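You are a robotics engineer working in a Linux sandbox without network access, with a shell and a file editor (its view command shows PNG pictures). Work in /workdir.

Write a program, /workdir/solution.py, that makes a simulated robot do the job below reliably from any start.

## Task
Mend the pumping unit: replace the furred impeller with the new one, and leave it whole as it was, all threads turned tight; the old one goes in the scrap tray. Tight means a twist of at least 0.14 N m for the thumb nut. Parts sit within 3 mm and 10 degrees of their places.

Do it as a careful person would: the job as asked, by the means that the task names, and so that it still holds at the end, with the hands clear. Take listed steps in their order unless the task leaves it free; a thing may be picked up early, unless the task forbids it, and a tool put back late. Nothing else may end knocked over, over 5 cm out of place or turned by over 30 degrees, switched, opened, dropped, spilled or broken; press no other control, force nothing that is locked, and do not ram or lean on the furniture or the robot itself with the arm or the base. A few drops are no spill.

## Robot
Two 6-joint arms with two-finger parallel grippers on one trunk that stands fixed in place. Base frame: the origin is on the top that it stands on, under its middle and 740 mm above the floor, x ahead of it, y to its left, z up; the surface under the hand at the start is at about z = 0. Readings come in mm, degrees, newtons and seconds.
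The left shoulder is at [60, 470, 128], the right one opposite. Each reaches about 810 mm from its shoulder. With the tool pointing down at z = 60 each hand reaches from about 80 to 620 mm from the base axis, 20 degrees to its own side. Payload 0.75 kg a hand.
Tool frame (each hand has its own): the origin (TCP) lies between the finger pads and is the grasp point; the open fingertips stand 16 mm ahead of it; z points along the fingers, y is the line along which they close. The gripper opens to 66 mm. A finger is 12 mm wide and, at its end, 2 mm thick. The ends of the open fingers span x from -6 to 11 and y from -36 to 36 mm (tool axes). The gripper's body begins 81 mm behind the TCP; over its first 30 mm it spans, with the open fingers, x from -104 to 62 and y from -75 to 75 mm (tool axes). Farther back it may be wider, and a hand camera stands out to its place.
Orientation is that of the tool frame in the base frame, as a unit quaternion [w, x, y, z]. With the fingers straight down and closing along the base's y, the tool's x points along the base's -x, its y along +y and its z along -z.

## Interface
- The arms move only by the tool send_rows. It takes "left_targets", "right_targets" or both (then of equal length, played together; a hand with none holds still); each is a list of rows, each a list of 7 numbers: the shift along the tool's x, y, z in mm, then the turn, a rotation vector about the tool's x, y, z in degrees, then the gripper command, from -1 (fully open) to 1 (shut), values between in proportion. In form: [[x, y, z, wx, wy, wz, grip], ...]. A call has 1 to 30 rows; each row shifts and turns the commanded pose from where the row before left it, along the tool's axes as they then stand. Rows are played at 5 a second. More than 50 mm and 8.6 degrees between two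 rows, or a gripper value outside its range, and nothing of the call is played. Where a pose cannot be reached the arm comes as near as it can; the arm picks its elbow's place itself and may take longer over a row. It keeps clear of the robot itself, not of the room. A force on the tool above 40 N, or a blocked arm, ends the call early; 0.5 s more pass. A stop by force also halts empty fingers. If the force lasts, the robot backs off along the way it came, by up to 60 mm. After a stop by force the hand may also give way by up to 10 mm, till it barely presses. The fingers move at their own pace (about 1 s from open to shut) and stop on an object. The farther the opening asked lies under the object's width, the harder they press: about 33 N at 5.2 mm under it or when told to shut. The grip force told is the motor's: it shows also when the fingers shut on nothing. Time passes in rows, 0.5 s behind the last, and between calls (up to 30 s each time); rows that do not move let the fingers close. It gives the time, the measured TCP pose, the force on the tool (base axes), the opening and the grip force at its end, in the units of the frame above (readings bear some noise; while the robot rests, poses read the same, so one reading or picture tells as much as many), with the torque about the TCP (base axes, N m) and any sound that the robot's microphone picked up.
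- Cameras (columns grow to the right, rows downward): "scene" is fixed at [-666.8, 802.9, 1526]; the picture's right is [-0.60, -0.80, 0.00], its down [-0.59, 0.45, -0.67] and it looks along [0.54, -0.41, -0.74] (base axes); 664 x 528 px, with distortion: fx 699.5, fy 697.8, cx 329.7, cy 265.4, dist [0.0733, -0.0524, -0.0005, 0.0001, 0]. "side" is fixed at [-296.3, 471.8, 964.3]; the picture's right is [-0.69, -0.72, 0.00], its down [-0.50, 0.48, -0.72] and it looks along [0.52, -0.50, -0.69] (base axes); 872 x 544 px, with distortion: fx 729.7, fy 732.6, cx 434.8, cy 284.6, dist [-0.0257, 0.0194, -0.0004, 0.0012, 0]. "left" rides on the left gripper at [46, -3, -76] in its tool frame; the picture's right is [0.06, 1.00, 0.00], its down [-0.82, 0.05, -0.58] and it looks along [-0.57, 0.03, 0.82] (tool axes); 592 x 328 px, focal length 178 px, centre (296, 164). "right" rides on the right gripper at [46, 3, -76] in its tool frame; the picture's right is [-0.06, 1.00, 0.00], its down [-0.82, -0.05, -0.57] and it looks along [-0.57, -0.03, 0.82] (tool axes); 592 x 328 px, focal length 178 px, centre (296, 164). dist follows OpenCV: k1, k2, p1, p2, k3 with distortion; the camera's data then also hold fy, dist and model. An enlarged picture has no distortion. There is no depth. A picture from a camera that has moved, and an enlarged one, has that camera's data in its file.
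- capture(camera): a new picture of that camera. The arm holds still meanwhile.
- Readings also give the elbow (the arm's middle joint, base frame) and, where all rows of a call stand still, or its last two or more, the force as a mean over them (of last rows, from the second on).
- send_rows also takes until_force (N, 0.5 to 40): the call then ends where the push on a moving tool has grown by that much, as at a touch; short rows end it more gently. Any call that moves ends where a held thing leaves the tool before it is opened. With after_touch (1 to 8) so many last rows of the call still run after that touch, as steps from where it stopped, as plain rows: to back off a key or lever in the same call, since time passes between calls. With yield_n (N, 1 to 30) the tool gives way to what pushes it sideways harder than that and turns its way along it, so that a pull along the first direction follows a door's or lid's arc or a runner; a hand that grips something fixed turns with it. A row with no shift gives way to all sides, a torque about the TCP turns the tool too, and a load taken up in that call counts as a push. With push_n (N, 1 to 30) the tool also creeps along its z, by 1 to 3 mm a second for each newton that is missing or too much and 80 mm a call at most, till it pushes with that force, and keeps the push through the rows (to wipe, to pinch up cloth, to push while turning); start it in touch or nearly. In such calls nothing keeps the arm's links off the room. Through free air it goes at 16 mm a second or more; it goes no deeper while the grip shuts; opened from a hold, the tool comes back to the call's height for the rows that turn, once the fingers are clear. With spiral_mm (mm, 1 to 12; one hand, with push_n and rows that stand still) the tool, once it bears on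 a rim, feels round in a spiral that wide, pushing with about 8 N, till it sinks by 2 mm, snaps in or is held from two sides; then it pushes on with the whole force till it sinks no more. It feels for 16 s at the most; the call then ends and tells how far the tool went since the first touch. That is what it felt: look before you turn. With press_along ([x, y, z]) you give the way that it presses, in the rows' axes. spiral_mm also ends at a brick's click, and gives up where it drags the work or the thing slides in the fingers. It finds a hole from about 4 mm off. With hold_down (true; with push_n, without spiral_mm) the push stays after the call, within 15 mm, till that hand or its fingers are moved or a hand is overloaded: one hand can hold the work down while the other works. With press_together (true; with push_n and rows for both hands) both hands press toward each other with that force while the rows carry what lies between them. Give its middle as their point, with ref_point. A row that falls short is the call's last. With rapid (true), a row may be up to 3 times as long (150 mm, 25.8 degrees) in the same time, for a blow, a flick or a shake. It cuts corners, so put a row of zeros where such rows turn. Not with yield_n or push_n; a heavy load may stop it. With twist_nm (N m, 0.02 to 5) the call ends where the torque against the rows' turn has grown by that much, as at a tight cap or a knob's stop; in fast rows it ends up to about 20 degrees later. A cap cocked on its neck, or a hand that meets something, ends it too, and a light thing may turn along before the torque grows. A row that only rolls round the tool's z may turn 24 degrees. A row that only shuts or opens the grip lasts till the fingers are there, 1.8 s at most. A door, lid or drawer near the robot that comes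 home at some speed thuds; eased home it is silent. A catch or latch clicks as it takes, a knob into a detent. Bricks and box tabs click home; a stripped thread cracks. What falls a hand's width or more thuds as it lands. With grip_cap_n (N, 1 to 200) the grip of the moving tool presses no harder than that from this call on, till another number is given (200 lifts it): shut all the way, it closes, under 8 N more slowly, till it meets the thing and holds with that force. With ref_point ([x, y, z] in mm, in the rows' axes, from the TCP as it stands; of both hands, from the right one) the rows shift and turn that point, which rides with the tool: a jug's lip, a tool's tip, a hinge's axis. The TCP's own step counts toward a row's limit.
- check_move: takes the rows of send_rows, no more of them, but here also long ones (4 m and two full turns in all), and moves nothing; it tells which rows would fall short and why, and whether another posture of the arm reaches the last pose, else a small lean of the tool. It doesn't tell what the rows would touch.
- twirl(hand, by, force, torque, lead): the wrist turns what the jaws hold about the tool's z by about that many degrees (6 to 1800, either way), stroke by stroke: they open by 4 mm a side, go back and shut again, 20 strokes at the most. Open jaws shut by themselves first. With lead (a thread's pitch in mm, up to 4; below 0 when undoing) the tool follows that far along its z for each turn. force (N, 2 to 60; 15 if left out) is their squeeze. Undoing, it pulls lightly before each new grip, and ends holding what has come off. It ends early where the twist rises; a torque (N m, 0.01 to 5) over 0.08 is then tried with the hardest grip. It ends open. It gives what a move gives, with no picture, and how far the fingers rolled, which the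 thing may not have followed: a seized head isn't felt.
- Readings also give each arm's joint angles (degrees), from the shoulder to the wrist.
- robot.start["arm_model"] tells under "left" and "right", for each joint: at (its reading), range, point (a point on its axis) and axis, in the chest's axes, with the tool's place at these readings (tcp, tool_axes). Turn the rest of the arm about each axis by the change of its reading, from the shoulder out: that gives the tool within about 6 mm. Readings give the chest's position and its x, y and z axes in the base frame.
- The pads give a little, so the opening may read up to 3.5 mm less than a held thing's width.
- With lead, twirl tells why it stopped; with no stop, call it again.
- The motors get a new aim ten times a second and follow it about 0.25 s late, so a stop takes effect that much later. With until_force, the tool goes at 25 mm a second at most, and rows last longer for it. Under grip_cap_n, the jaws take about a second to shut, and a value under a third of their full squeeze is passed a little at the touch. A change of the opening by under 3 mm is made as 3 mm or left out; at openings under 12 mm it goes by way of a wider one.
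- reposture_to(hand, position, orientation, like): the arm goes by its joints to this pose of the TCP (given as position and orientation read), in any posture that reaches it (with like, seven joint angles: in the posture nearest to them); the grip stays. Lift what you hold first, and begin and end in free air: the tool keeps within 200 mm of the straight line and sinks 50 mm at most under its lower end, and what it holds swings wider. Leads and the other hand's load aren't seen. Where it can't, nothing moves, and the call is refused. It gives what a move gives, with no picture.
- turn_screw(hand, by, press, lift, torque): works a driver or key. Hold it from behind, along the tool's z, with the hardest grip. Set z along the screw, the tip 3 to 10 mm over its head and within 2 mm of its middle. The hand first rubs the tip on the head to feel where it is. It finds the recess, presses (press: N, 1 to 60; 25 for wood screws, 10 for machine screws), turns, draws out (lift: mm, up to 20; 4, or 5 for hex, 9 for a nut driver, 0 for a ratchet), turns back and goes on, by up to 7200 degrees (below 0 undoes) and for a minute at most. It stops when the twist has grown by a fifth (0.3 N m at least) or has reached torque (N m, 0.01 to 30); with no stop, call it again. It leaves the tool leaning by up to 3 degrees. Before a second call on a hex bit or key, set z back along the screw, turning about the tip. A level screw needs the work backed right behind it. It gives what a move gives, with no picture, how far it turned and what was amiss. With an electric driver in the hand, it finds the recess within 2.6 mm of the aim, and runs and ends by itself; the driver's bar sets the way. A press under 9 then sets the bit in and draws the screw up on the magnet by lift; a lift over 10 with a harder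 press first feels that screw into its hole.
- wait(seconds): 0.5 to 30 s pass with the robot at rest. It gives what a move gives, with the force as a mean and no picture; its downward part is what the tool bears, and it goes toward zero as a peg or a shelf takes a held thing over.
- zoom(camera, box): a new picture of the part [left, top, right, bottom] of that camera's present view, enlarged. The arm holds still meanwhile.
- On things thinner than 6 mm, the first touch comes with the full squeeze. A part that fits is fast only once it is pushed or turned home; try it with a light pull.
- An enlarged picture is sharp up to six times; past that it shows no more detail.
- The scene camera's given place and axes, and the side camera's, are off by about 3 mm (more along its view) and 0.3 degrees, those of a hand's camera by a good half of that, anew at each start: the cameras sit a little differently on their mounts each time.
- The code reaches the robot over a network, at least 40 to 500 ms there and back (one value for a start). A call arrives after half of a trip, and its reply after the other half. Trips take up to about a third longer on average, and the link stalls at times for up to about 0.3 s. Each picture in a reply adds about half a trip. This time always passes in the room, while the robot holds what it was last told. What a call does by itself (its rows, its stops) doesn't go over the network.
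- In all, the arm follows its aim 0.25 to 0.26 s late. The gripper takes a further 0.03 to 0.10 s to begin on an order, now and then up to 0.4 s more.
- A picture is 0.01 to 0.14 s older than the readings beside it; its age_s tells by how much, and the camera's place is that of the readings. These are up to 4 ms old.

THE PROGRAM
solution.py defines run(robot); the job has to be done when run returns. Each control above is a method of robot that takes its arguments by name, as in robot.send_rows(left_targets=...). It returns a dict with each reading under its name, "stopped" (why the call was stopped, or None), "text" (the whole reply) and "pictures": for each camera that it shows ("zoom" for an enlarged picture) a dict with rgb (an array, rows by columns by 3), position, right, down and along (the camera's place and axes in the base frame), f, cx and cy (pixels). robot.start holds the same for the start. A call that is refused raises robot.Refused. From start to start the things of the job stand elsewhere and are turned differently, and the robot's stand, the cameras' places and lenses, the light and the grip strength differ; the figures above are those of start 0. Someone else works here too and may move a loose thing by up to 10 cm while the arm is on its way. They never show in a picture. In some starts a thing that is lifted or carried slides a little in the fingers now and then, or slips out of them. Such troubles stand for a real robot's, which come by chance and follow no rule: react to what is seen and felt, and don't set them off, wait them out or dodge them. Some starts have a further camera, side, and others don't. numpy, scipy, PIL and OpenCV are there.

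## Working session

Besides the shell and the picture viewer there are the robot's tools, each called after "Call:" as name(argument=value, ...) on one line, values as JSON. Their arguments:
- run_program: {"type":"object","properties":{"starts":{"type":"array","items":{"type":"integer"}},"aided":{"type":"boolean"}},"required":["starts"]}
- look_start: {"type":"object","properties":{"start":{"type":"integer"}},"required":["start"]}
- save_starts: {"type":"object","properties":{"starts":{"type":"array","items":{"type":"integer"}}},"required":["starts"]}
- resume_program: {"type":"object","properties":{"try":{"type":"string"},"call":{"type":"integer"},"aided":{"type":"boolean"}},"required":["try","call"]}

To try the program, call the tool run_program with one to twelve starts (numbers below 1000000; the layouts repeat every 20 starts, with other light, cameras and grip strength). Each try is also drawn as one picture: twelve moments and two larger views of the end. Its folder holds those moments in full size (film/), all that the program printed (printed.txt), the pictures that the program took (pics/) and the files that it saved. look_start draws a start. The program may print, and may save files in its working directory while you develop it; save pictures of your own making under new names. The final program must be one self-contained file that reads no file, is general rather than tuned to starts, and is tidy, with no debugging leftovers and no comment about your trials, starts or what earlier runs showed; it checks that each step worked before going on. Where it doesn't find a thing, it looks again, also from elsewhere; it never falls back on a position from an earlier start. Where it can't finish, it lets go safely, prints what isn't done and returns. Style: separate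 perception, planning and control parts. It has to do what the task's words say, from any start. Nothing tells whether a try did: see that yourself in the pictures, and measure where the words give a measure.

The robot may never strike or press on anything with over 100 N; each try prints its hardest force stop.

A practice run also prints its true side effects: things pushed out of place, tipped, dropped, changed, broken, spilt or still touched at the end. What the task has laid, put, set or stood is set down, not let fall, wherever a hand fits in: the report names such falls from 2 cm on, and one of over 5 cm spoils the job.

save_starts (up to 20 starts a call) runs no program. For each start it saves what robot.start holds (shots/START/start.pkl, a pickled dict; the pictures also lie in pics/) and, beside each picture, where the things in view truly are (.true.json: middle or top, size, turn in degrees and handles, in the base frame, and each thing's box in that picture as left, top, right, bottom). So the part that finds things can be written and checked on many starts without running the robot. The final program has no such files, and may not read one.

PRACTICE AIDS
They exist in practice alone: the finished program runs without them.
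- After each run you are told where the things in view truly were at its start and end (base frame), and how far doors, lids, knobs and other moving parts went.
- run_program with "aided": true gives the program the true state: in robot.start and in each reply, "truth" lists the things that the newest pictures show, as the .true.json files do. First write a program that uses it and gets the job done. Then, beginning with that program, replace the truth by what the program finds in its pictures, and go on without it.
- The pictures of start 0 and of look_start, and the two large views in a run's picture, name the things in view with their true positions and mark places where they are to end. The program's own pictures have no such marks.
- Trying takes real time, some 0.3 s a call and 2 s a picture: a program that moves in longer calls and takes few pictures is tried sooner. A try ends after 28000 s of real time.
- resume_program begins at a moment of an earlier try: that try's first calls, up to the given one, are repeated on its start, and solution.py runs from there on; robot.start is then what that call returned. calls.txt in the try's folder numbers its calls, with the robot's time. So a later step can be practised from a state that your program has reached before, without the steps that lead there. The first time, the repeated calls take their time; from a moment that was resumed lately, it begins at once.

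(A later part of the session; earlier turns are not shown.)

```bash
cd /workdir && cat src/d_finding.py src/e_planning.py
```

```text
# ----------------------------------------------------------------------------
# Perception: finding and measuring things
# ----------------------------------------------------------------------------

TABLE_XS, TABLE_YS = (0.0, 560.0), (-520.0, 520.0)


def table_places(step):
    return level_grid(np.arange(*TABLE_XS, step), np.arange(*TABLE_YS, step))


def merits(views, edges, poses, reach, least):
    """How well the views together show these edges in each pose; 0 unless one of them scores `least`."""
    scores = np.array([pose_scores(view, edges, poses, reach) for view in views])
    return np.where(scores.max(0) > least, (np.maximum(scores, 0) ** 2).sum(0), 0)


def poses_at(places, pose):
    poses = np.tile(pose, (places.size // 3, 1, 1))
    poses[:, :3, 3] += places.reshape(-1, 3)
    return poses


def likely_places(views, thing, places, count=1):
    """Those of the places at which the views best show a round patch like the thing."""
    places = places.reshape(-1, 3)
    outline = circle(thing.radius, thing.rim, thing.colour, 16)
    merit = merits(views, outline, poses_at(places, np.eye(4)), thing.blur, 0.35)
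    found = []
    while len(found) < count and merit.max() > 0:
        found.append(places[merit.argmax()])
        merit[level_distance(places, found[-1]) < thing.radius] = 0
    return found


def find_leaflet(views):
    """The pose of the face of the leaflet, which leans on its stand and faces the robot; or None."""
    face, places = turned(LEAFLET_FACE, UP * -90), table_places(16)
    for turns, reach, least in ((steps_within(40, 8), 20, 0.2), (steps_within(8, 2), 8, 0.35)):
        poses = np.vstack([poses_at(places, turned(face, UP * turn)) for turn in turns])
        merit = merits(views, leaflet_edges(), poses, reach, least)
        face, places = poses[merit.argmax()], level_grid(steps_within(24, 4), steps_within(24, 4))
    return face if merit.max() > 0 else None


def measure_mount(view, opening):
    """The camera's true pose in the tool frame, from the fingers in a view posed in that frame."""
    fit = best_fit(fit_model(view, partial(finger_edges, opening), make_pose(shift), [3, 3, 3, 0.01, 0.01, 0.01], [5, 3, 1.5, 1])
                   for shift in itertools.product((-3, 0, 3), repeat=3))
    return inverse(fit.pose) @ view.pose if fit.good else view.pose


def measure_pump(view, guess, turn=6.0):
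    """The whole pump, in a picture whose camera may be some degrees off."""
    plate = 188.0
    top = measure(view, partial(raised, strainer_edges, 134), guess, [12, 12, 6, 0.5, 0.5, 0.1], 5, plate).pose
    turns = itertools.product(steps_within(8, 1.6), steps_within(8, 1.6), steps_within(turn, min(6, turn / 2)))
    starts = best_poses(view, whole_pump_edges, top, [(0, 0, 0, *turn) for turn in turns], 7, plate, 3)
    return best_fit(fit_model(view, whole_pump_edges, start, [8, 8, 6, 4, 4, 4], [7, 4, 2, 1], plate) for start in starts)


def find_pump(view):
    """The whole pump's pose in any picture that shows it well, or None."""
    strainer = make_things()[0]
    for place in likely_places([view], strainer, table_places(10) + UP * strainer.seat, count=2):
        fit = measure_pump(view, upright(place - UP * strainer.seat), turn=90)
        if fit.share > 0.7 and fit.count > 70:
            return fit.pose
    return None


def stood_up(pump, eye):
    """The pump upright on the table, with its top on the same line of sight."""
    ray = transform(pump, UP * PUMP_TOP) - eye
    top = eye + ray * (PUMP_TOP - eye[2]) / ray[2]
    return upright(top - UP * PUMP_TOP, yaw_of(pump))


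def measure_part(view, part, guess, shift, tilt):
    """A part near the guess. Only a square hole shows how it is turned."""
    slack = [*shift, *tilt, 0.01]
    return measure(view, part.model, guess, slack, 2.0, part.height / 2)


def measure_key(view, part, fit):
    """The fit of an impeller again, with its turn."""
    def model(eye):
        return part.model(eye) + key_edges(eye)

    turns = [nudged(fit.pose, [0, 0, 0, 0, 0, turn]) for turn in steps_within(45, 2.5)]
    scores = [pose_scores(view, edges_in(view, key_edges, pose), [pose], 1.0)[0] for pose in turns]
    keyed = fit_model(view, model, turns[np.argmax(scores)], [1, 1, 1, 1, 1, 3], [1.2, 0.8, 0.6], part.height / 2)
    contrast = match_edges(view, keyed.pose, edges_in(view, key_edges, keyed.pose), 0.6)[2]
    return keyed if np.sum(contrast > 0.03) > 0.45 * np.isfinite(contrast).sum() else Fit(fit.pose)


def shows_fur(view, pose):
    """Whether the impeller in this pose is the brown one."""
    rings = np.array([circle(radius, 3, WARM, 24).points for radius in (16, 19, 22)])
    return np.nanmedian(view.shades(transform(pose, rings)) @ WARM) > 0.33


def measure_tray(view, tray, guess):
    changes = itertools.product(steps_within(24, 8), steps_within(24, 8), [0], [0], [0], steps_within(90, 10))
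    starts = best_poses(view, tray.model, guess, changes, 10, count=3)
    return best_fit(fit_model(view, tray.model, start, [10, 10, 2, 0.3, 0.3, 8], [10, 6, 4, 2]) for start in starts)


def measure_on_table(view, thing, guess):
    """A thing that should stand on the table within a centimetre or so of the guess."""
    if isinstance(thing, Tray):
        return measure_tray(view, thing, guess)
    fit = measure_part(view, thing, guess, [5, 5, 1.5], [0.5, 0.5])
    if not (thing.keyed and fit.good):
        return fit
    return measure_key(view, thing, fit) if shows_fur(view, fit.pose) == thing.furred else Fit(guess)


def measure_on_pump(view, part, seat):
    """A part that is in line with the shaft, at home or above it."""
    guesses = [shifted(seat, UP * rise) for rise in np.arange(0, part.entry - part.seat + 4, 3)]
    fit = best_fit(fit_model(view, part.model, guess, [0.3, 0.3, 3, 1, 1, 0.01], [2, 1.2, 0.7], part.height / 2) for guess in guesses)
    return measure_key(view, part, fit) if part.keyed and fit.good else fit


def measure_held(view, part, guess, tool):
    """A part between the fingers, where it may have slid or swung in their plane."""
    turn = upright((0, 0, 0), yaw_of(tool) - yaw_of(guess))
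    fit = measure_part(view, part, guess @ turn, [2, 0.7, 1.5], [0.7, part.radius / 12])
    fit.pose = fit.pose @ inverse(turn)
    return measure_key(view, part, fit) if part.keyed and fit.good else fit


def measure_body(view, part, guess, reach):
    """A part that may lie any way, off the guess by about `reach` mm: first its outline, then all of it."""
    def fit(model, start, turn, reaches):
        return fit_model(view, model, start, [2 * reach] * 3 + [turn, turn, 0.01], reaches, part.height / 2)

    starts = [fit(part.body_outline, guess, turn, np.geomspace(reach, 1.5, 3)).pose for turn in (0.2, 15)]
    return best_fit(fit(part.body_edges, start, 10, np.array([3.5, 2, 1.2]) * part.rough) for start in starts)


def measure_fallen(view, part, middle):
    """A part that lies any way with its middle near this point; the ways in which it can rest are likelier."""
    def merit(fit):
        oddities = [np.abs(tilt_of(fit.pose) - np.array(part.rests)).min() > 12, abs(part.lowest(fit.pose)) > 10]
        return fit.strength * fit.share * 0.88 ** sum(oddities)

    nearby = middle - UP * part.rim + level_grid(steps_within(16, 2), steps_within(16, 2))
    middle = next((place + UP * part.rim for place in likely_places([view], part, nearby)), middle)
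    turns = [rotation(tilt * heading(way)) for tilt in range(0, 181, 30)
             for way in np.linspace(0, 360, 1 + int(11 * np.sin(np.radians(tilt))), endpoint=False)]
    fits = []
    for reach in (part.radius / 2.5, part.radius / 5):
        fits += [measure_body(view, part, make_pose(middle - turn @ UP * part.height / 2, turn), reach) for turn in turns]
        middle = part.middle(max(fits, key=merit).pose)
    fits.sort(key=merit, reverse=True)
    fits += [measure_body(view, part, part.flipped(fit.pose), part.radius / 8) for fit in fits[:3]]
    fit = max(fits, key=merit)
    if part.streaked and not is_right_way_round(view, part, fit.pose):
        fit.pose = part.flipped(fit.pose)
    return fit


def is_right_way_round(view, nut, pose):
    """Whether the nut's top is where the pose has it. Only its top shows streaks, and only if it is seen well."""
    sight = angle_between(view.eye - nut.middle(pose), pose[:3, 2])
    if abs(sight - 90) < 16:
        return pose[:3, 2] @ nut.pose[:3, 2] > 0
    rings = np.array([circle(radius, nut.height * (sight < 90), LIGHT, 120).points for radius in (6.5, 7.5, 8.5)])
    light = view.shades(transform(pose, rings)).mean(0) @ LIGHT
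    streaks = np.linalg.norm(np.fft.rfft(np.nan_to_num(light - np.roll(light, 3)))[16:23]) / 120
    return (streaks > 0.014) == (sight < 90)


def bare_table(views, places):
    """Which of a 2-D array of places some view shows as bare table."""
    bare = np.zeros(places.shape[:2], bool)
    for view in views:
        shades = view.shades(places)
        grey = (np.abs(shades[..., 1]) < 0.13) & (np.abs(shades[..., 2]) < 0.06)
        if grey.sum() > 200:
            light = shades[..., 0] - np.median(shades[..., 0][grey])
            bare |= ndimage.binary_opening(grey & (light > -0.45) & (light < 0.25), np.ones((3, 3)))
    return bare


def calibrated(kinematics, sightings, pump):
    """The arm's model, corrected so that the pump lies where the hand's camera saw it.

    A sighting is the joints' readings and the pump's pose in the tool frame.
    """
    lift = make_pose(UP * PUMP_TOP)
    usual = np.array([15, 15, 5, 2, 0.7, 0.7, 2, 2, 3])

    def misses(errors):
        arm = kinematics.corrected(errors[:3], errors[3:])
        rows = [errors / usual]
        for joints, seen in sightings:
            doubt = np.linalg.norm((seen @ lift)[:3, 3]) / 200 + 0.3
            rows.append(difference(arm.forward(joints) @ seen @ lift, pump @ lift) / np.repeat([doubt, 0.2], 3))
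        return np.concatenate(rows)

    errors = least_squares(misses, np.zeros(9), x_scale=usual).x
    return kinematics.corrected(errors[:3], errors[3:])


# ----------------------------------------------------------------------------
# Planning: room on the table, and ways to hold the hand
# ----------------------------------------------------------------------------

PUMP_SLABS = [(65, 95, 0, 20), (42, 72, 0, 56), (0, 0, 51, 134), (0, 62, 9, 150), (0, 0, 46, 203)]
PUMP_DRUMS = [(0, 36, 0, 142), (32, 36.5, 0, RIM_HEIGHT), (0, 3, 0, 175)]  # what the last slab really holds
BOARD_HEIGHT = 17.7
MAST_SLABS = [(0, 0, 62, 70), (0, 0, 35, 600)]
UNKNOWN_HEIGHT = 270.0
TRAVEL_CLEARANCE, LOOKOUT_HEIGHT = 215.0, 305.0
PINCH_GAP, PINCH_APPROACH = 10.0, 40.0


def slab_distance(points, pose, slab):
    half_x, half_y, rounding, height = slab
    local = transform(inverse(pose), points)
    level = np.linalg.norm(np.maximum(np.abs(local[..., :2]) - [half_x, half_y], 0), axis=-1) - rounding
    return np.hypot(np.maximum(level, 0), np.maximum(local[..., 2] - height, 0))


def drum_distance(points, pose, drum):
    bore, radius, bottom, top = drum
    local = transform(inverse(pose), points)
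    level, height = np.linalg.norm(local[..., :2], axis=-1), local[..., 2]
    return np.hypot(np.clip(level, bore, radius) - level, np.clip(height, bottom, top) - height)


def slab_corners(pose, slab):
    half_x, half_y, rounding, height = slab
    rings = [circle(rounding, z, LIGHT, 12, (x, y)).points
             for x in (-half_x, half_x) for y in (-half_y, half_y) for z in (0, height)]
    return transform(pose, np.vstack(rings))


def arm_spheres(kinematics, joints, opening=None):
    """Middles and radii of balls that fill the hand and the forearm, and the fingers if their opening is given."""
    balls = [(50, 0, -78, 14), (-55, 0, -112, 25), (-80, 0, -105, 27), (0, 0, -140, 35), (0, 0, -190, 40)]
    for side in (1, -1):
        balls += [(0, side * y, -92, 22) for y in (18, 55)]
        if opening:
            balls += [(3, side * (opening / 2 + out), z, radius) for out, z, radius in ((4, 10, 8), (10, -20, 18), (12, -55, 22))]
    balls = np.array(balls, float)
    tool, points, _ = kinematics.chain(joints)
    forearm = points[4] + np.outer([0.2, 0.4, 0.6], points[2] - points[4])
    return np.vstack([transform(tool, balls[:, :3]), forearm]), np.r_[balls[:, 3], 45, 45, 45]


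def lookout(kinematics, target, stand_off=0.0, height=LOOKOUT_HEIGHT, farthest=500.0, aside=0.0):
    """A pose of the hand short of the target and aside of it, as seen from the shoulder."""
    yaw = kinematics.outward_yaw(target)
    distance = np.clip(level_distance(target, kinematics.shoulder) - stand_off, 200, farthest)
    swing = -np.copysign(np.degrees(aside / distance), yaw)
    place = kinematics.shoulder * [1, 1, 0] + heading(yaw + swing) * distance + UP * height
    return kinematics.within_reach(pointing_down(place, yaw + swing / 2), spare=18)


class Table:
    """What stands on the table: pump, mast, leaflet, the loose things, and whatever else isn't bare."""

    STEP = 5.0

    def __init__(self, pump, things):
        self.pump, self.things, self.leaflet = pump, things, None
        self.places = table_places(self.STEP)
        self.bare = np.zeros(self.places.shape[:2], bool)
        self.room = np.zeros(self.places.shape[:2])

    def fixtures(self):
        leaflet = [] if self.leaflet is None else [(self.leaflet, LEAFLET_SLAB)]
        return [(self.pump, slab) for slab in PUMP_SLABS] + [(np.eye(4), slab) for slab in MAST_SLABS] + leaflet

    def solids(self, but=()):
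        loose = [thing for thing in self.things if thing not in but and thing.lies_about]
        return self.fixtures() + [(thing.pose, slab) for thing in loose for slab in thing.slabs()]

    def masked(self, view, above=0.0):
        """The view, with what the fixtures hide marked as hidden; the pump only if it is higher than `above`."""
        view = copy.copy(view)
        view.blocked = view.blocked.copy()
        for pose, (half_x, half_y, rounding, height) in self.fixtures():
            if pose is not self.pump or height > above:
                view.block(slab_corners(pose, (half_x, half_y, rounding, min(height, view.eye[2] - 60))))
        return view

    def learn(self, views):
        self.bare |= bare_table([self.masked(view) for view in views], self.places)
        known = self.clearance(self.places) < 30
        self.room = ndimage.distance_transform_edt(np.pad(self.bare | known, 1))[1:-1, 1:-1] * self.STEP

    def clearance(self, points, but=()):
        return np.min([slab_distance(points, *solid) for solid in self.solids(but)], axis=0)

    def unknown_clearance(self, points):
        cells = np.moveaxis(points[..., :2] - self.places[0, 0, :2], -1, 0) / self.STEP
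        level = ndimage.map_coordinates(self.room, cells, order=1, mode="nearest")
        return np.hypot(level, np.maximum(points[..., 2] - UNKNOWN_HEIGHT, 0))

    def open_places(self, thing):
        """Where a thing may stand."""
        places = table_places(max(4.0, 0.7 * thing.blur)).reshape(-1, 3)
        return places[self.clearance(places, but=self.things) > 0.7 * thing.radius]

    def hand_merit(self, kinematics, tool, opening, but):
        """Room round the arm counts for a pose of the tool, and roll and lean against it."""
        joints = kinematics.reaching(tool)
        if joints is None or kinematics.spare_reach(shifted(tool, UP * 50)) < 12:
            return -np.inf
        middles, radii = arm_spheres(kinematics, joints, opening)
        room = np.min(self.clearance(middles, but) - radii)
        doubtful = np.min(self.unknown_clearance(middles) - radii)
        merit = min(room, 25) + 0.3 * min(doubtful, 25) - 0.04 * abs(joints[5]) - 0.4 * lean_of(tool)
        return merit if room > 6 else -np.inf

    def best_hand(self, kinematics, tools, opening, but, drawbacks=0.0):
        merit = np.array([self.hand_merit(kinematics, tool, opening, but) for tool in tools]) - drawbacks
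        return tools[merit.argmax()] if np.isfinite(merit.max()) else None

    def best_grasp(self, kinematics, part, leans=(0,), pose=None):
        """A grasp of the part, or None; on an impeller the fingers had better go between the vanes."""
        pose = part.pose if pose is None else pose
        ways = np.array(list(itertools.product(range(0, 360, 15), leans)))
        tools = [part.grasp(yaw_of(pose) + yaw, lean, pose) for yaw, lean in ways]
        drawbacks = 0.15 * part.keyed * np.abs(wrap(ways[:, 0] - 45, 90))
        return self.best_hand(kinematics, tools, part.gape, [part], drawbacks)

    def best_release(self, kinematics, part, hold, place, container=None):
        """The pose in which to leave the held part at this place."""
        tools = [upright(place, yaw) @ inverse(hold) for yaw in range(0, 360, 15)]
        tool = self.best_hand(kinematics, tools, part.gape, [part, container])
        return None if tool is None else tool @ hold

    def free_spots(self, part, arms):
        """Bare places where each of these arms can grip the part, the handiest first."""
        places = self.places[::3, ::3].reshape(-1, 3)
        room = np.minimum(self.clearance(places, [part]), self.unknown_clearance(places)) - part.radius
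        reach = np.array([level_distance(places, arm.shoulder) for arm in arms])
        cost = (level_distance(places, self.pump[:3, 3]) + 0.8 * reach.max(0) + 3 * np.maximum(0, 260 - reach.min(0))
                + 8 * np.maximum(0, max(30, 75 - part.radius) - room))
        cost[(room < 15) | (reach.max(0) > 580)] = np.inf
        while np.isfinite(cost.min()):
            place = places[cost.argmin()]
            cost[level_distance(places, place) < 25] = np.inf
            if all(self.best_grasp(arm, part, pose=upright(place)) is not None for arm in arms):
                yield place

    # Parts that have fallen

    def support(self, places):
        """The height at which something lies that falls on these places."""
        on_board = slab_distance(places * [1, 1, 0], self.pump, PUMP_SLABS[0]) == 0
        return np.where(level_distance(places, self.pump[:3, 3]) < 40, 152.0, BOARD_HEIGHT * on_board)

    def likely_falls(self, views, part, near=None):
        """The middles of patches like the part on the pump, and on its board and the table."""
        places = table_places(max(4.0, 0.7 * part.blur)).reshape(-1, 3)
        places = places if near is None else places[level_distance(places, near) < 220]
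        places[:, 2] = self.support(places)
        found = []
        for above, keep, count in ((np.inf, places[:, 2] > 100, 2), (100, places[:, 2] < 100, 3)):
            if keep.any():
                found += likely_places([self.masked(view, above) for view in views], part, places[keep], count)
        return [place + UP * part.rim for place in found]

    def rested(self, part, pose):
        """The pose, raised or lowered onto the table or the board if it is about there."""
        gap = part.lowest(pose) - self.support(part.middle(pose))
        return shifted(pose, -UP * gap) if abs(gap) < 12 and part.lowest(pose) < 100 else pose

    def finger_room(self, tools, opening, part):
        """For each pose of the tool, the room round fingers that reach for a fallen part."""
        points = finger_points(opening) @ tools[:, :3, :3].transpose(0, 2, 1) + tools[:, None, :3, 3]
        parts = [thing for thing in self.things if isinstance(thing, Part) and thing.pose is not None]
        trays = [thing for thing in self.things if isinstance(thing, Tray) and thing.holds(part)]
        slabs = [solid for solid in self.solids(but=parts + trays) if solid[1] is not PUMP_SLABS[-1]]
        drums = [(self.pump, drum) for drum in PUMP_DRUMS] + [(other.pose, drum) for other in parts for drum in other.solids()]
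        rooms = [slab_distance(points, *slab) for slab in slabs] + [drum_distance(points, *drum) for drum in drums]
        return np.min([points[..., 2], *rooms], axis=(0, 2))

    def close_look(self, kinematics, part, pose):
        """A pose of the open hand just over a fallen part, or None."""
        ways = np.array(list(itertools.product((50, 90, 130), range(0, 360, 30))))
        tools = [pointing_down(part.middle(pose) + UP * (1.5 * part.radius + rise), yaw) for rise, yaw in ways]
        return self.best_hand(kinematics, tools, FULL_OPENING, [part], 0.3 * ways[:, 0])

    def leaning_merit(self, kinematics, tool, part):
        """Like `hand_merit`, for a hand that may lean far over, without its fingers but with its way up."""
        clear = backed_off(tool, PINCH_APPROACH)
        high = at_height(straightened(clear), max(clear[2, 3], TRAVEL_CLEARANCE + FINGERTIP))
        merits = []
        for pose in [tool] + [kinematics.within_reach(leaned_toward(clear, high, share)) for share in (0, 0.3, 0.6)]:
            joints = kinematics.reaching(pose)
            if joints is None or kinematics.spare_reach(pose) < 9 or joints[4] < 25 or abs(joints[3]) > 85:
                return -np.inf
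            middles, radii = arm_spheres(kinematics, joints)
            room = np.min(self.clearance(middles, [part]) - radii)
            if min(room, np.min(middles[:, 2] - radii)) < 9:
                return -np.inf
            merits.append(min(room, 25) - 0.04 * abs(joints[5]) - 0.1 * abs(joints[3]))
        return min(merits)

    def best_pinch(self, kinematics, part):
        """The tool's pose and the width to grip a fallen part, if it can be so that the hand can right it; or None."""
        grips, depths, widths = map(np.array, zip(*part.pinches()))
        tools = part.pose @ grips
        leans, slants = np.degrees(np.arccos(np.clip([-tools[:, 2, 2], -grips[:, 2, 2]], -1, 1)))
        room = np.zeros(len(tools))
        for width in set(widths):
            some = (widths == width) & (leans < 66) & (np.abs(tools[:, 2, 1]) < 0.6)
            room[some] = self.finger_room(tools[some], width + PINCH_GAP, part)
        left_over = np.maximum(slants - 55, 0)
        left_over = np.where(left_over > part.topples, np.maximum(left_over, 90), left_over)
        righting = 0.6 if part.lowest(part.pose) < 10 else 0.1
        merit = 4 * np.minimum(room, 2.5) + depths - 0.2 * leans - 20 * np.abs(tools[:, 2, 1]) - righting * left_over
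        for index in np.argsort(-merit):
            if room[index] > 0.3 and self.leaning_merit(kinematics, tools[index], part) > -np.inf:
                return tools[index], widths[index]
        return None

    def best_righting(self, kinematics, part, hold, place):
        """The tool's pose that sets the held part on this place as nearly upright as can be; or None."""
        closing = inverse(hold)[:3, 1]
        for tilt in sorted(range(-180, 180, 5), key=lambda tilt: abs(tilt) if abs(tilt) <= part.topples else 90 + abs(abs(tilt) - 87)):
            pose = part.lying(rotation(closing * tilt), np.zeros(3))
            tool = pose @ inverse(hold)
            if lean_of(tool) < (66 if abs(tilt) > 20 else 35) and transform(tool, finger_points(30))[:, 2].min() > 0.5:
                tools = [upright(place, yaw) @ tool for yaw in range(0, 360, 15)]
                merit = [self.leaning_merit(kinematics, tool, part) for tool in tools]
                if max(merit) > -np.inf:
                    return tools[np.argmax(merit)]
        return None
```

```bash
cd /workdir && cat src/f_control.py
```

```text
# ----------------------------------------------------------------------------
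# Control: one arm with its gripper and camera
# ----------------------------------------------------------------------------


class Trouble(Exception):
    """A step didn't work."""


class Arm:
    """Poses are true ones, as far as `model` is calibrated.

    The joints are soft and have friction, so the arm keeps track of their `aim` and lets it lead.
    """

    USUAL_LEAD = np.array([0.1, 0.8, 0.33, 0.1, 0.11, 0.1])  # degrees by which a moving joint trails
    GIVE = np.array([0, 0.58, 0.32, 0, 0.54, 0])  # degrees for each N m within the friction
    LOADED_GIVE = np.array([1.3, 0.25, 0.22, 0.7, 1.2, 5.0])  # and beyond it
    TORQUE_BIAS = np.array([0, -0.45, -0.15, 0, 0, 0])

    def __init__(self, robot, side):
        start = robot.start
        self.robot, self.side = robot, side
        chest = pose_from_axes(start["chest position"], start["chest axes"])
        self.nominal = self.model = Kinematics(start["arm_model"][side], chest)
        self.grip, self.lead = -1.0, self.USUAL_LEAD
        self.held = self.hold = None  # a part, and its pose in the tool frame
        self.span = 0.0  # the opening when the fingers last shut
        self.snapped = False  # since the fingers last shut
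        self.read(start)
        self.aim = self.joints
        self.estimate_aim()
        picture = start["pictures"][side]
        self.camera = View(picture, inverse(self.nominal.forward(self.joints)) @ camera_pose(picture))
        self.mount = measure_mount(self.camera, self.opening)

    # Senses

    def read(self, reply):
        def reading(name):
            return np.array(reply[f"{self.side}_{name}"], float)

        turn = Rotation.from_quat(np.roll(reading("orientation"), -1)).as_matrix()
        self.joints = self.nominal.solve(make_pose(reading("position"), turn), self.nominal.joints_from(reading("joint angles")))
        self.force = reading("mean force" if f"{self.side}_mean force" in reply else "contact_force")
        self.torque, self.opening = reading("ft_torque"), float(reading("opening"))
        self.snapped |= "snap" in (reply.get("heard") or "")

    @property
    def pose(self):
        return self.model.forward(self.joints)

    @property
    def twist(self):
        """The torque with which the wrist tightens."""
        return -self.torque @ self.nominal.forward(self.joints)[:3, 2]

    @property
    def held_pose(self):
        return self.pose @ self.hold

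    def release(self):
        """Notes where the held part leaves the hand, and returns it."""
        part = self.held
        part.pose, self.held = self.held_pose, None
        return part

    def joint_torques(self):
        slopes = self.nominal.jacobian(self.joints)
        moment = self.torque - np.cross(self.nominal.forward(self.joints)[:3, 2] * self.nominal.hand_length / 1000, self.force)
        return -np.degrees(slopes[:3].T @ self.force) / 1000 - slopes[3:].T @ moment - self.TORQUE_BIAS

    def look(self, around=None, margin=10.0):
        """A view from the hand's camera, enlarged about these points if there are any."""
        self.camera.pose = self.pose @ self.mount
        if around is None:
            picture = self.robot.capture(camera=self.side)["pictures"][self.side]
        else:
            picture = self.robot.zoom(camera=self.side, box=self.camera.box_around(around, margin))["pictures"]["zoom"]
        view = View(picture, self.camera.pose)
        for side in (1, -1):
            view.block(transform(self.pose, finger_bulk(self.opening, side)), 0.01)
        return view

    # Rows

    def send(self, rows, **options):
        """Plays rows of shifts and turns; tells whether a stop cut them short."""
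        for some in np.array_split(np.array(rows, float), (len(rows) + 29) // 30):
            aim = self.nominal.forward(self.aim)
            for row in some:
                aim = nudged(aim, row)
            self.aim = self.nominal.solve(aim, self.aim)
            targets = [[*row, self.grip] for row in some.tolist()]
            reply = self.robot.send_rows(**{f"{self.side}_targets": targets}, **options)
            self.read(reply)
            if reply["stopped"]:
                self.read(self.robot.wait(seconds=0.5))
                self.aim = self.joints
            if self.held and self.opening < self.span / 2:
                part = self.release()
                part.lost = True
                raise Trouble(f"the {part.name} slipped out of the fingers")
            if reply["stopped"]:
                return True
        return False

    def play(self, aims, pause=4):
        rows, last = [], self.aim
        for aim in aims:
            whole = difference(self.nominal.forward(aim), self.nominal.forward(last))
            count = int(max(np.linalg.norm(whole[:3]) / 42, np.linalg.norm(whole[3:]) / 8)) + 1
            poses = [self.nominal.forward(joints) for joints in np.linspace(last, aim, count + 1)]
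            steps = [inverse(start) @ end for start, end in zip(poses, poses[1:])]
            rows += [[*step[:3, 3], *rotation_vector(step)] for step in steps]
            last = aim
        return self.send(rows + [np.zeros(6)] * pause)

    def estimate_aim(self, trust=1.0):
        """In free air the motors' torques tell how far the aim leads."""
        tracked = np.clip(self.aim - self.joints, -self.lead, self.lead)
        felt = self.joints + np.where(self.GIVE > 0, self.GIVE * self.joint_torques(), tracked)
        self.aim = self.aim + trust * (felt - self.aim)

    # Moves in free air

    def path_to(self, goal, step):
        """Joints along a straight line, with the wrist rolling the way that its range allows."""
        start, goal = self.pose, self.model.within_reach(goal)
        travel = self.model.solve(goal, self.joints) - self.joints
        turn = abs(travel[5] - travel[0]) + angle_between(start[:3, 2], goal[:3, 2])
        path = [self.joints]
        for share in np.linspace(0, 1, int(max(np.linalg.norm((goal - start)[:3, 3]) / step, turn / 7, 1)) + 2)[1:]:
            path.append(self.model.solve(self.model.within_reach(leaned_toward(start, goal, share)), path[-1]))
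        return np.c_[np.array(path)[:, :5], np.linspace(self.joints[5], self.model.solve(goal, path[-1])[5], len(path))]

    def move(self, goal, step=36.0, touching=False):
        """Goes straight to the goal by `step` mm a row."""
        path = self.path_to(goal, step)
        lead, aims = self.aim - self.joints, []
        for before, joints in zip(path, path[1:]):
            lead = np.clip(lead + 4 * (joints - before), -self.lead, self.lead)
            aims.append(joints + lead)
        if self.play(aims):
            raise Trouble("the arm met something on its way")
        if not touching:
            self.estimate_aim()
            trailed = (self.GIVE > 0) & (np.abs(path[-1] - path[len(path) // 2]) > 1)
            lead = np.clip(np.abs(self.aim - self.joints), 0.4 * self.USUAL_LEAD, 2 * self.USUAL_LEAD)
            self.lead = np.where(trailed, 0.4 * self.lead + 0.6 * lead, self.lead)

    def travel(self, goal):
        """Up, across above everything near the pump without leaning, and down."""
        start, end = straightened(self.pose), straightened(goal)
        hangs = [pose[2, 3] - self.held.lowest(pose @ self.hold) for pose in (start, end) if self.held]
        height = TRAVEL_CLEARANCE + max([FINGERTIP, *hangs])
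        if level_distance(start[:3, 3], end[:3, 3]) > 20 or start[2, 3] < PUMP_TOP:
            for pose in (start, end):
                if pose[2, 3] < height - 5:
                    self.move(at_height(pose, height))
        if np.abs(difference(goal, self.pose)).max() > 3:
            self.move(goal)

    def settle(self, goal, tolerance):
        """Closes in on the goal as far as that goes without the shoulder, which has the most friction."""
        weights, used = np.array([1, 1, 0.5, 0.6, 0.6, 0]), [0, 2, 4]
        for _ in range(6):
            slopes = self.model.jacobian(self.joints) * weights[:, None]
            step = np.zeros(6)
            step[used] = np.linalg.lstsq(slopes[:, used], difference(goal, self.pose) * weights, rcond=None)[0]
            if np.linalg.norm(slopes @ step) < tolerance:
                return
            self.play([self.joints + 0.85 * step + np.clip(3 * step, -self.lead, self.lead)], pause=3)
            self.estimate_aim(0.5)

    def come_down(self, goal, tolerance=1.0):
        if self.pose[2, 3] > goal[2, 3] + 8:
            self.move(shifted(goal, UP), step=6)
        for _ in range(2):
            miss = difference(goal, self.pose)
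            if abs(miss[2]) > 2.2 or np.linalg.norm(miss[3:5]) > 1.8:
                self.move(goal, step=2)
        self.settle(goal, tolerance)

    # Moves in touch

    def set_opening(self, opening):
        if self.grip != 1 - 2 * opening / FULL_OPENING:
            self.grip = 1 - 2 * opening / FULL_OPENING
            self.send([np.zeros(6)])

    def shut(self, force=200):
        self.grip, self.snapped = 1.0, False
        self.send([np.zeros(6)], grip_cap_n=force)
        self.send([np.zeros(6)] * 3)
        self.span = self.opening

    def relax(self):
        """Takes the load off the joints."""
        self.play(np.linspace(self.aim, self.joints, 3)[1:], pause=2)

    def roll(self, angle, step=24.0, advance=0.0, **options):
        count = int(abs(angle) / step) + 1
        return self.send([np.array([0, 0, advance, 0, 0, angle]) / count] * count + [np.zeros(6)] * 2, **options)

    def strain(self, goal, limit, rise):
        """Pulls or pushes along the goal's upright axis, harder by `rise` newtons a step, up to `limit`.

        Tells whether the tool has got to the goal's height, or the held part has snapped home.
        """
        sign, moved = np.sign(goal[2, 3] - self.pose[2, 3]), 0.0
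        for _ in range(45):
            if self.snapped or sign * (self.pose[2, 3] - goal[2, 3]) > 0:
                return True
            height, slopes = self.pose[2, 3], self.model.jacobian(self.joints)
            harder = rise * np.degrees(slopes[2]) / 1000 * self.LOADED_GIVE
            along = moved * np.linalg.solve(slopes, [0, 0, 1, 0, 0, 0])
            back_in_line = 0.6 * (self.model.solve(at_height(goal, height), self.joints) - self.joints)
            stopped = self.play([self.aim + sign * (harder + along) + back_in_line])
            moved = np.clip(sign * (self.pose[2, 3] - height), 0, 2)
            if stopped or (-sign * self.force[2] > limit and moved < 0.6):
                break
        return False
```

```bash
cd /workdir && sed -n 1,300p src/g_job.py
```

```text
# ----------------------------------------------------------------------------
# Control: looking about, and handling loose things
# ----------------------------------------------------------------------------

LEANS = (0, 8, -8, 16, -16, 24, -24)


class Bench:
    """Both arms and what they know of the table. The main arm is the one nearer to the pump."""

    def __init__(self, robot, things):
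        self.robot = robot
        self.arms = [Arm(robot, side) for side in ("right", "left")]
        self.things = things
        self.table = self.main = self.helper = None
        self.sightings = {arm: [] for arm in self.arms}
        self.views = []

    @property
    def pump(self):
        return self.table.pump

    def rest(self, arm):
        goal = pointing_down([230, arm.nominal.shoulder[1], 330])
        if np.linalg.norm(difference(goal, arm.pose)[:3]) > 30:
            arm.move(at_height(arm.pose, max(arm.pose[2, 3], LOOKOUT_HEIGHT)))
            arm.move(goal)

    def use(self, arm):
        for other in self.arms:
            if other is not arm:
                self.rest(other)
        return arm

    def arm_for(self, place):
        if level_distance(place, self.main.model.shoulder) < 560:
            return self.main
        return min(self.arms, key=lambda arm: level_distance(place, arm.model.shoulder))

    def fixed_views(self):
        cameras = [camera for camera in ("scene", "side") if camera in self.robot.start["pictures"]]
        return [View(self.robot.capture(camera=camera)["pictures"][camera]) for camera in cameras]

    # The pump, and the arms' own errors

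    def survey(self):
        for arm in self.arms:
            self.rest(arm)
        self.views = self.fixed_views()
        self.table = Table(self.locate_pump(), self.things)
        toward_right = self.pump[:3, 3] - [0, 25, 0]
        self.main, self.helper = sorted(self.arms, key=lambda arm: level_distance(toward_right, arm.model.shoulder))
        self.views += self.calibrate(self.helper) + self.calibrate(self.main)
        self.table.leaflet = find_leaflet(self.views)
        self.table.learn(self.views)

    def locate_pump(self):
        def views():
            yield from self.views
            for x, arm in itertools.product((250, 120, 380), self.arms):
                self.use(arm).move(lookout(arm.model, np.array([x, 0, 0]), 180, 340))
                yield arm.look()

        for view in views():
            pump = find_pump(view)
            if pump is not None:
                return stood_up(pump, view.eye)
        raise Trouble("the pump is nowhere to be seen")

    def add_sighting(self, arm, seen):
        if abs(wrap(yaw_of(seen) - yaw_of(self.pump))) > 90:
            seen = seen @ upright((0, 0, 0), 180)
        self.sightings[arm].append((arm.joints, inverse(arm.pose) @ seen))
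        arm.model = calibrated(arm.nominal, self.sightings[arm], self.pump)

    def calibrate(self, arm):
        """Corrects the arm's model by looks at the whole pump, and returns their views."""
        looks = []
        for stand_off, height, farthest in ((170, 330, 450), (90, 290, 480), (30, 255, 490), (130, 270, 470), (60, 310, 460)):
            self.use(arm).move(lookout(arm.model, self.pump[:3, 3], stand_off, height, farthest))
            view = arm.look()
            looks.append((view, arm.joints))
            seen = find_pump(view)
            if seen is not None:
                self.add_sighting(arm, seen)
            if len(self.sightings[arm]) == 3:
                break
        if not self.sightings[arm]:
            raise Trouble(f"the {arm.side} hand can't see the pump")
        for view, joints in looks:
            view.pose = arm.model.forward(joints) @ arm.mount
        return [view for view, _ in looks]

    def sight_pump(self, *hiding):
        """Corrects the main arm's model so that it is exact over the shaft. `hiding` is what is in the way."""
        arm, top = self.main, make_pose(UP * PUMP_TOP)
        view = arm.look(np.vstack([slab_corners(self.pump, slab) for slab in (PUMP_SLABS[0], (0, 0, 40, RIM_HEIGHT))]))
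        for points in hiding:
            view.block(points, 0.015)
        fit = measure(view, open_pump_edges, self.pump, [2, 2, 2, 0.5, 0.5, 0.5], 2.5, PUMP_TOP)
        if not fit.good:
            raise Trouble("the pump doesn't look as it should")
        arm.model = arm.model.corrected((self.pump @ top - fit.pose @ top)[:3, 3])

    # Loose things

    def find(self, thing, arm=None):
        """Looks where the thing was last seen, then where pictures suggest it is, then all over."""
        def places():
            if thing.pose is not None:
                yield thing.middle(thing.pose) * [1, 1, 0]
                self.views = self.fixed_views()
            if thing.lost:
                yield from (place for place in self.table.likely_falls(self.views, thing) if place[2] < 100)
            else:
                views = [self.table.masked(view) for view in self.views]
                yield from likely_places(views, thing, self.table.open_places(thing), count=3)
            yield from level_grid([140, 300], [0, -220, 220, -380, 380]).reshape(-1, 3)

        look_for = self.look_for_fallen if thing.lost else self.look_for
        for place in places():
            if look_for(self.use(arm or self.arm_for(place)), thing, place):
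                return
        raise Trouble(f"the {thing.name} is nowhere to be seen")

    def look_for(self, arm, thing, place):
        def look(*around):
            view = arm.look(*around)
            if arm.held:
                view.block(arm.held.bulk(arm.held_pose))
            return view

        past_load = dict(stand_off=40, height=LOOKOUT_HEIGHT + 20, aside=170) if arm.held else {}
        arm.travel(lookout(arm.model, place, **past_load))
        view = look()
        places = self.table.open_places(thing)
        places = places[level_distance(places, place) < 200]
        for spot in likely_places([self.table.masked(view)], thing, places, count=3) + [place]:
            guess = upright(spot, 0 if thing.pose is None else yaw_of(thing.pose))
            fit = measure_on_table(look(thing.bulk(guess), thing.radius / 2 + 8), thing, guess)
            if fit.good:
                thing.pose = upright(fit.pose[:3, 3] * [1, 1, 0], yaw_of(fit.pose))
                self.table.learn([view])
                return True
        return False

    def look_for_fallen(self, arm, part, place):
        """Looks the likely patches over from high up, and the best of them again from close by."""
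        arm.set_opening(FULL_OPENING)
        arm.travel(lookout(arm.model, place, 30))
        fits = [self.examine(arm, part, middle) for middle in self.table.likely_falls([arm.look()], part, place)]
        for fit in sorted(fits, key=lambda fit: -fit.share * min(fit.count, 70))[:2]:
            tool = self.table.close_look(arm.model, part, fit.pose) if fit.good else None
            if tool is not None:
                arm.travel(tool)
                fit = self.examine(arm, part, part.middle(fit.pose))
            if fit.share > 0.75 and fit.count > 45:
                part.pose = self.table.rested(part, fit.pose)
                return True
        return False

    def examine(self, arm, part, middle):
        return measure_fallen(arm.look(part.bulk(upright(middle - UP * part.height / 2)), 20), part, middle)

    def hover(self, arm, part, tool):
        arm.set_opening(part.gape)
        arm.travel(shifted(tool, UP * part.headroom))

    def grip(self, arm, part, tool, force=200, tolerance=1.0):
        arm.come_down(tool, tolerance)
        arm.shut(min(force, part.squeeze))
        if abs(arm.opening - part.width) > 3:
            arm.set_opening(part.gape)
            part.lost = True
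            raise Trouble(f"the fingers missed the {part.name}")
        arm.held, arm.hold = part, inverse(arm.pose) @ part.pose
        arm.hold[1, 3] = 0

    def pick_up(self, arm, part, leans=(0,)):
        """Takes a part from the table, after a last look at it from close by."""
        tool = self.table.best_grasp(arm.model, part, leans)
        if tool is None:
            raise Trouble(f"there is no room to grip the {part.name}")
        self.hover(self.use(arm), part, tool)
        fit = measure_part(arm.look(part.bulk(part.pose)), part, part.pose, [3, 3, part.radius / 18], [0.5, 0.5])
        if not fit.good:
            raise Trouble(f"the {part.name} isn't where it was")
        shift = fit.pose[:3, 3] - part.place
        part.pose = shifted(part.pose, shift)
        self.grip(arm, part, shifted(tool, shift))
        arm.move(shifted(arm.pose, UP * 30), step=8)

    def measure_hold(self, arm):
        """Sees how the part lies in the fingers."""
        fit = measure_held(arm.look(arm.held.bulk(arm.held_pose)), arm.held, arm.held_pose, arm.pose)
        if fit.good:
            arm.hold = inverse(arm.pose) @ fit.pose
        return fit.good

    def let_go(self, arm):
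        arm.relax()
        part = arm.release()
        arm.set_opening(part.gape)
        arm.move(shifted(arm.pose, UP * part.headroom), step=8)

    def set_down(self, arm, pose):
        """Stands the held part in this pose; tells whether it got there."""
        arm.travel(shifted(pose, UP * 35) @ inverse(arm.hold))
        self.measure_hold(arm)
        tool = pose @ inverse(arm.hold)
        arm.move(shifted(tool, UP * 5), step=7)
        arm.move(shifted(tool, UP * -1), step=2, touching=True)
        if arm.pose[2, 3] > tool[2, 3] + 7:
            arm.move(shifted(tool, UP * 35), step=8)
            return False
        self.let_go(arm)
        return True

    def park(self, arm, users):
        """Stands the held part on a bare spot from which each of the users can take it."""
        part = arm.held
        for place in itertools.islice(self.table.free_spots(part, [user.model for user in users]), 12):
            pose = self.table.best_release(arm.model, part, arm.hold, place)
            if pose is not None and self.set_down(arm, pose):
                return
        raise Trouble(f"there is no room to set the {part.name} down")

    def fetch(self, part):
        """Gets a part from the table into the main hand, by way of a better spot if need be."""
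        self.find(part)
        if self.table.best_grasp(self.main.model, part) is None:
            arm = self.pick_up_anyhow(part, [self.main, self.helper])
            self.park(arm, {arm, self.main})
            self.find(part)
        self.pick_up(self.main, part)

    def pick_up_anyhow(self, part, arms):
        """Takes the part with the first of these arms that can, and returns that arm."""
        for arm in arms:
            if self.table.best_grasp(arm.model, part, LEANS) is not None:
                self.pick_up(arm, part, LEANS)
                return arm
        part.lost = True
        raise Trouble(f"the {part.name} is hard to get at")

    # Parts that have fallen

    def recover(self, part):
        """Finds a fallen part, and sees to it that it stands upright where it can be gripped."""
        for _ in range(8):
            self.find(part)
            if tilt_of(part.pose) < 20 and part.lowest(part.pose) < 3:
                standing = upright(part.middle(part.pose) * [1, 1, 0], yaw_of(part.pose))
                if any(self.table.best_grasp(arm.model, part, LEANS, standing) is not None for arm in self.arms):
                    part.pose, part.lost = standing, False
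                    return
            self.turn_up(part)
        raise Trouble(f"the {part.name} won't stand up")

    def turn_up(self, part):
        """Moves a fallen part to a bare spot, and leaves it there as nearly upright as one grip allows."""
        for arm in (self.main, self.helper):
            plan = self.table.best_pinch(arm.model, part)
            if plan is not None:
                self.pinch(self.use(arm), part, *plan)
                return self.lay_down(arm)
        raise Trouble(f"the {part.name} is out of reach")

    def pinch(self, arm, part, tool, width):
        """Takes a part that lies any way, after a last look at it."""
        arm.set_opening(width + PINCH_GAP)
        arm.travel(backed_off(tool, PINCH_APPROACH))
        view = arm.look(part.bulk(part.pose))
        fit = best_fit(measure_body(view, part, part.pose, reach) for reach in (3, 6))
        if not fit.good:
            raise Trouble(f"the {part.name} isn't where it was")
        if part.streaked and not is_right_way_round(view, part, fit.pose):
            part.pose = part.flipped(part.pose)
        arm.hold = inverse(tool) @ part.pose
        tool = shifted(tool, part.middle(fit.pose) - part.middle(part.pose))
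        arm.move(backed_off(tool, 20), step=6)
        arm.move(tool, step=4)
        arm.settle(tool, 1.0)
        arm.move(backed_off(tool, -2), step=2, touching=True)
        arm.shut(part.squeeze)
        if abs(arm.opening - width) > 4.5:
            arm.set_opening(width + PINCH_GAP)
            arm.move(backed_off(arm.pose, PINCH_APPROACH), step=8)
            raise Trouble(f"the fingers missed the {part.name}")
        arm.held = part
        arm.move(shifted(arm.pose, UP * 30), step=6)

    def lay_down(self, arm):
        part = arm.held
        for place in itertools.islice(self.table.free_spots(part, [arm.model]), 12):
            tool = self.table.best_righting(arm.model, part, arm.hold, place)
            if tool is not None:
                arm.travel(shifted(tool, UP * 35))
```

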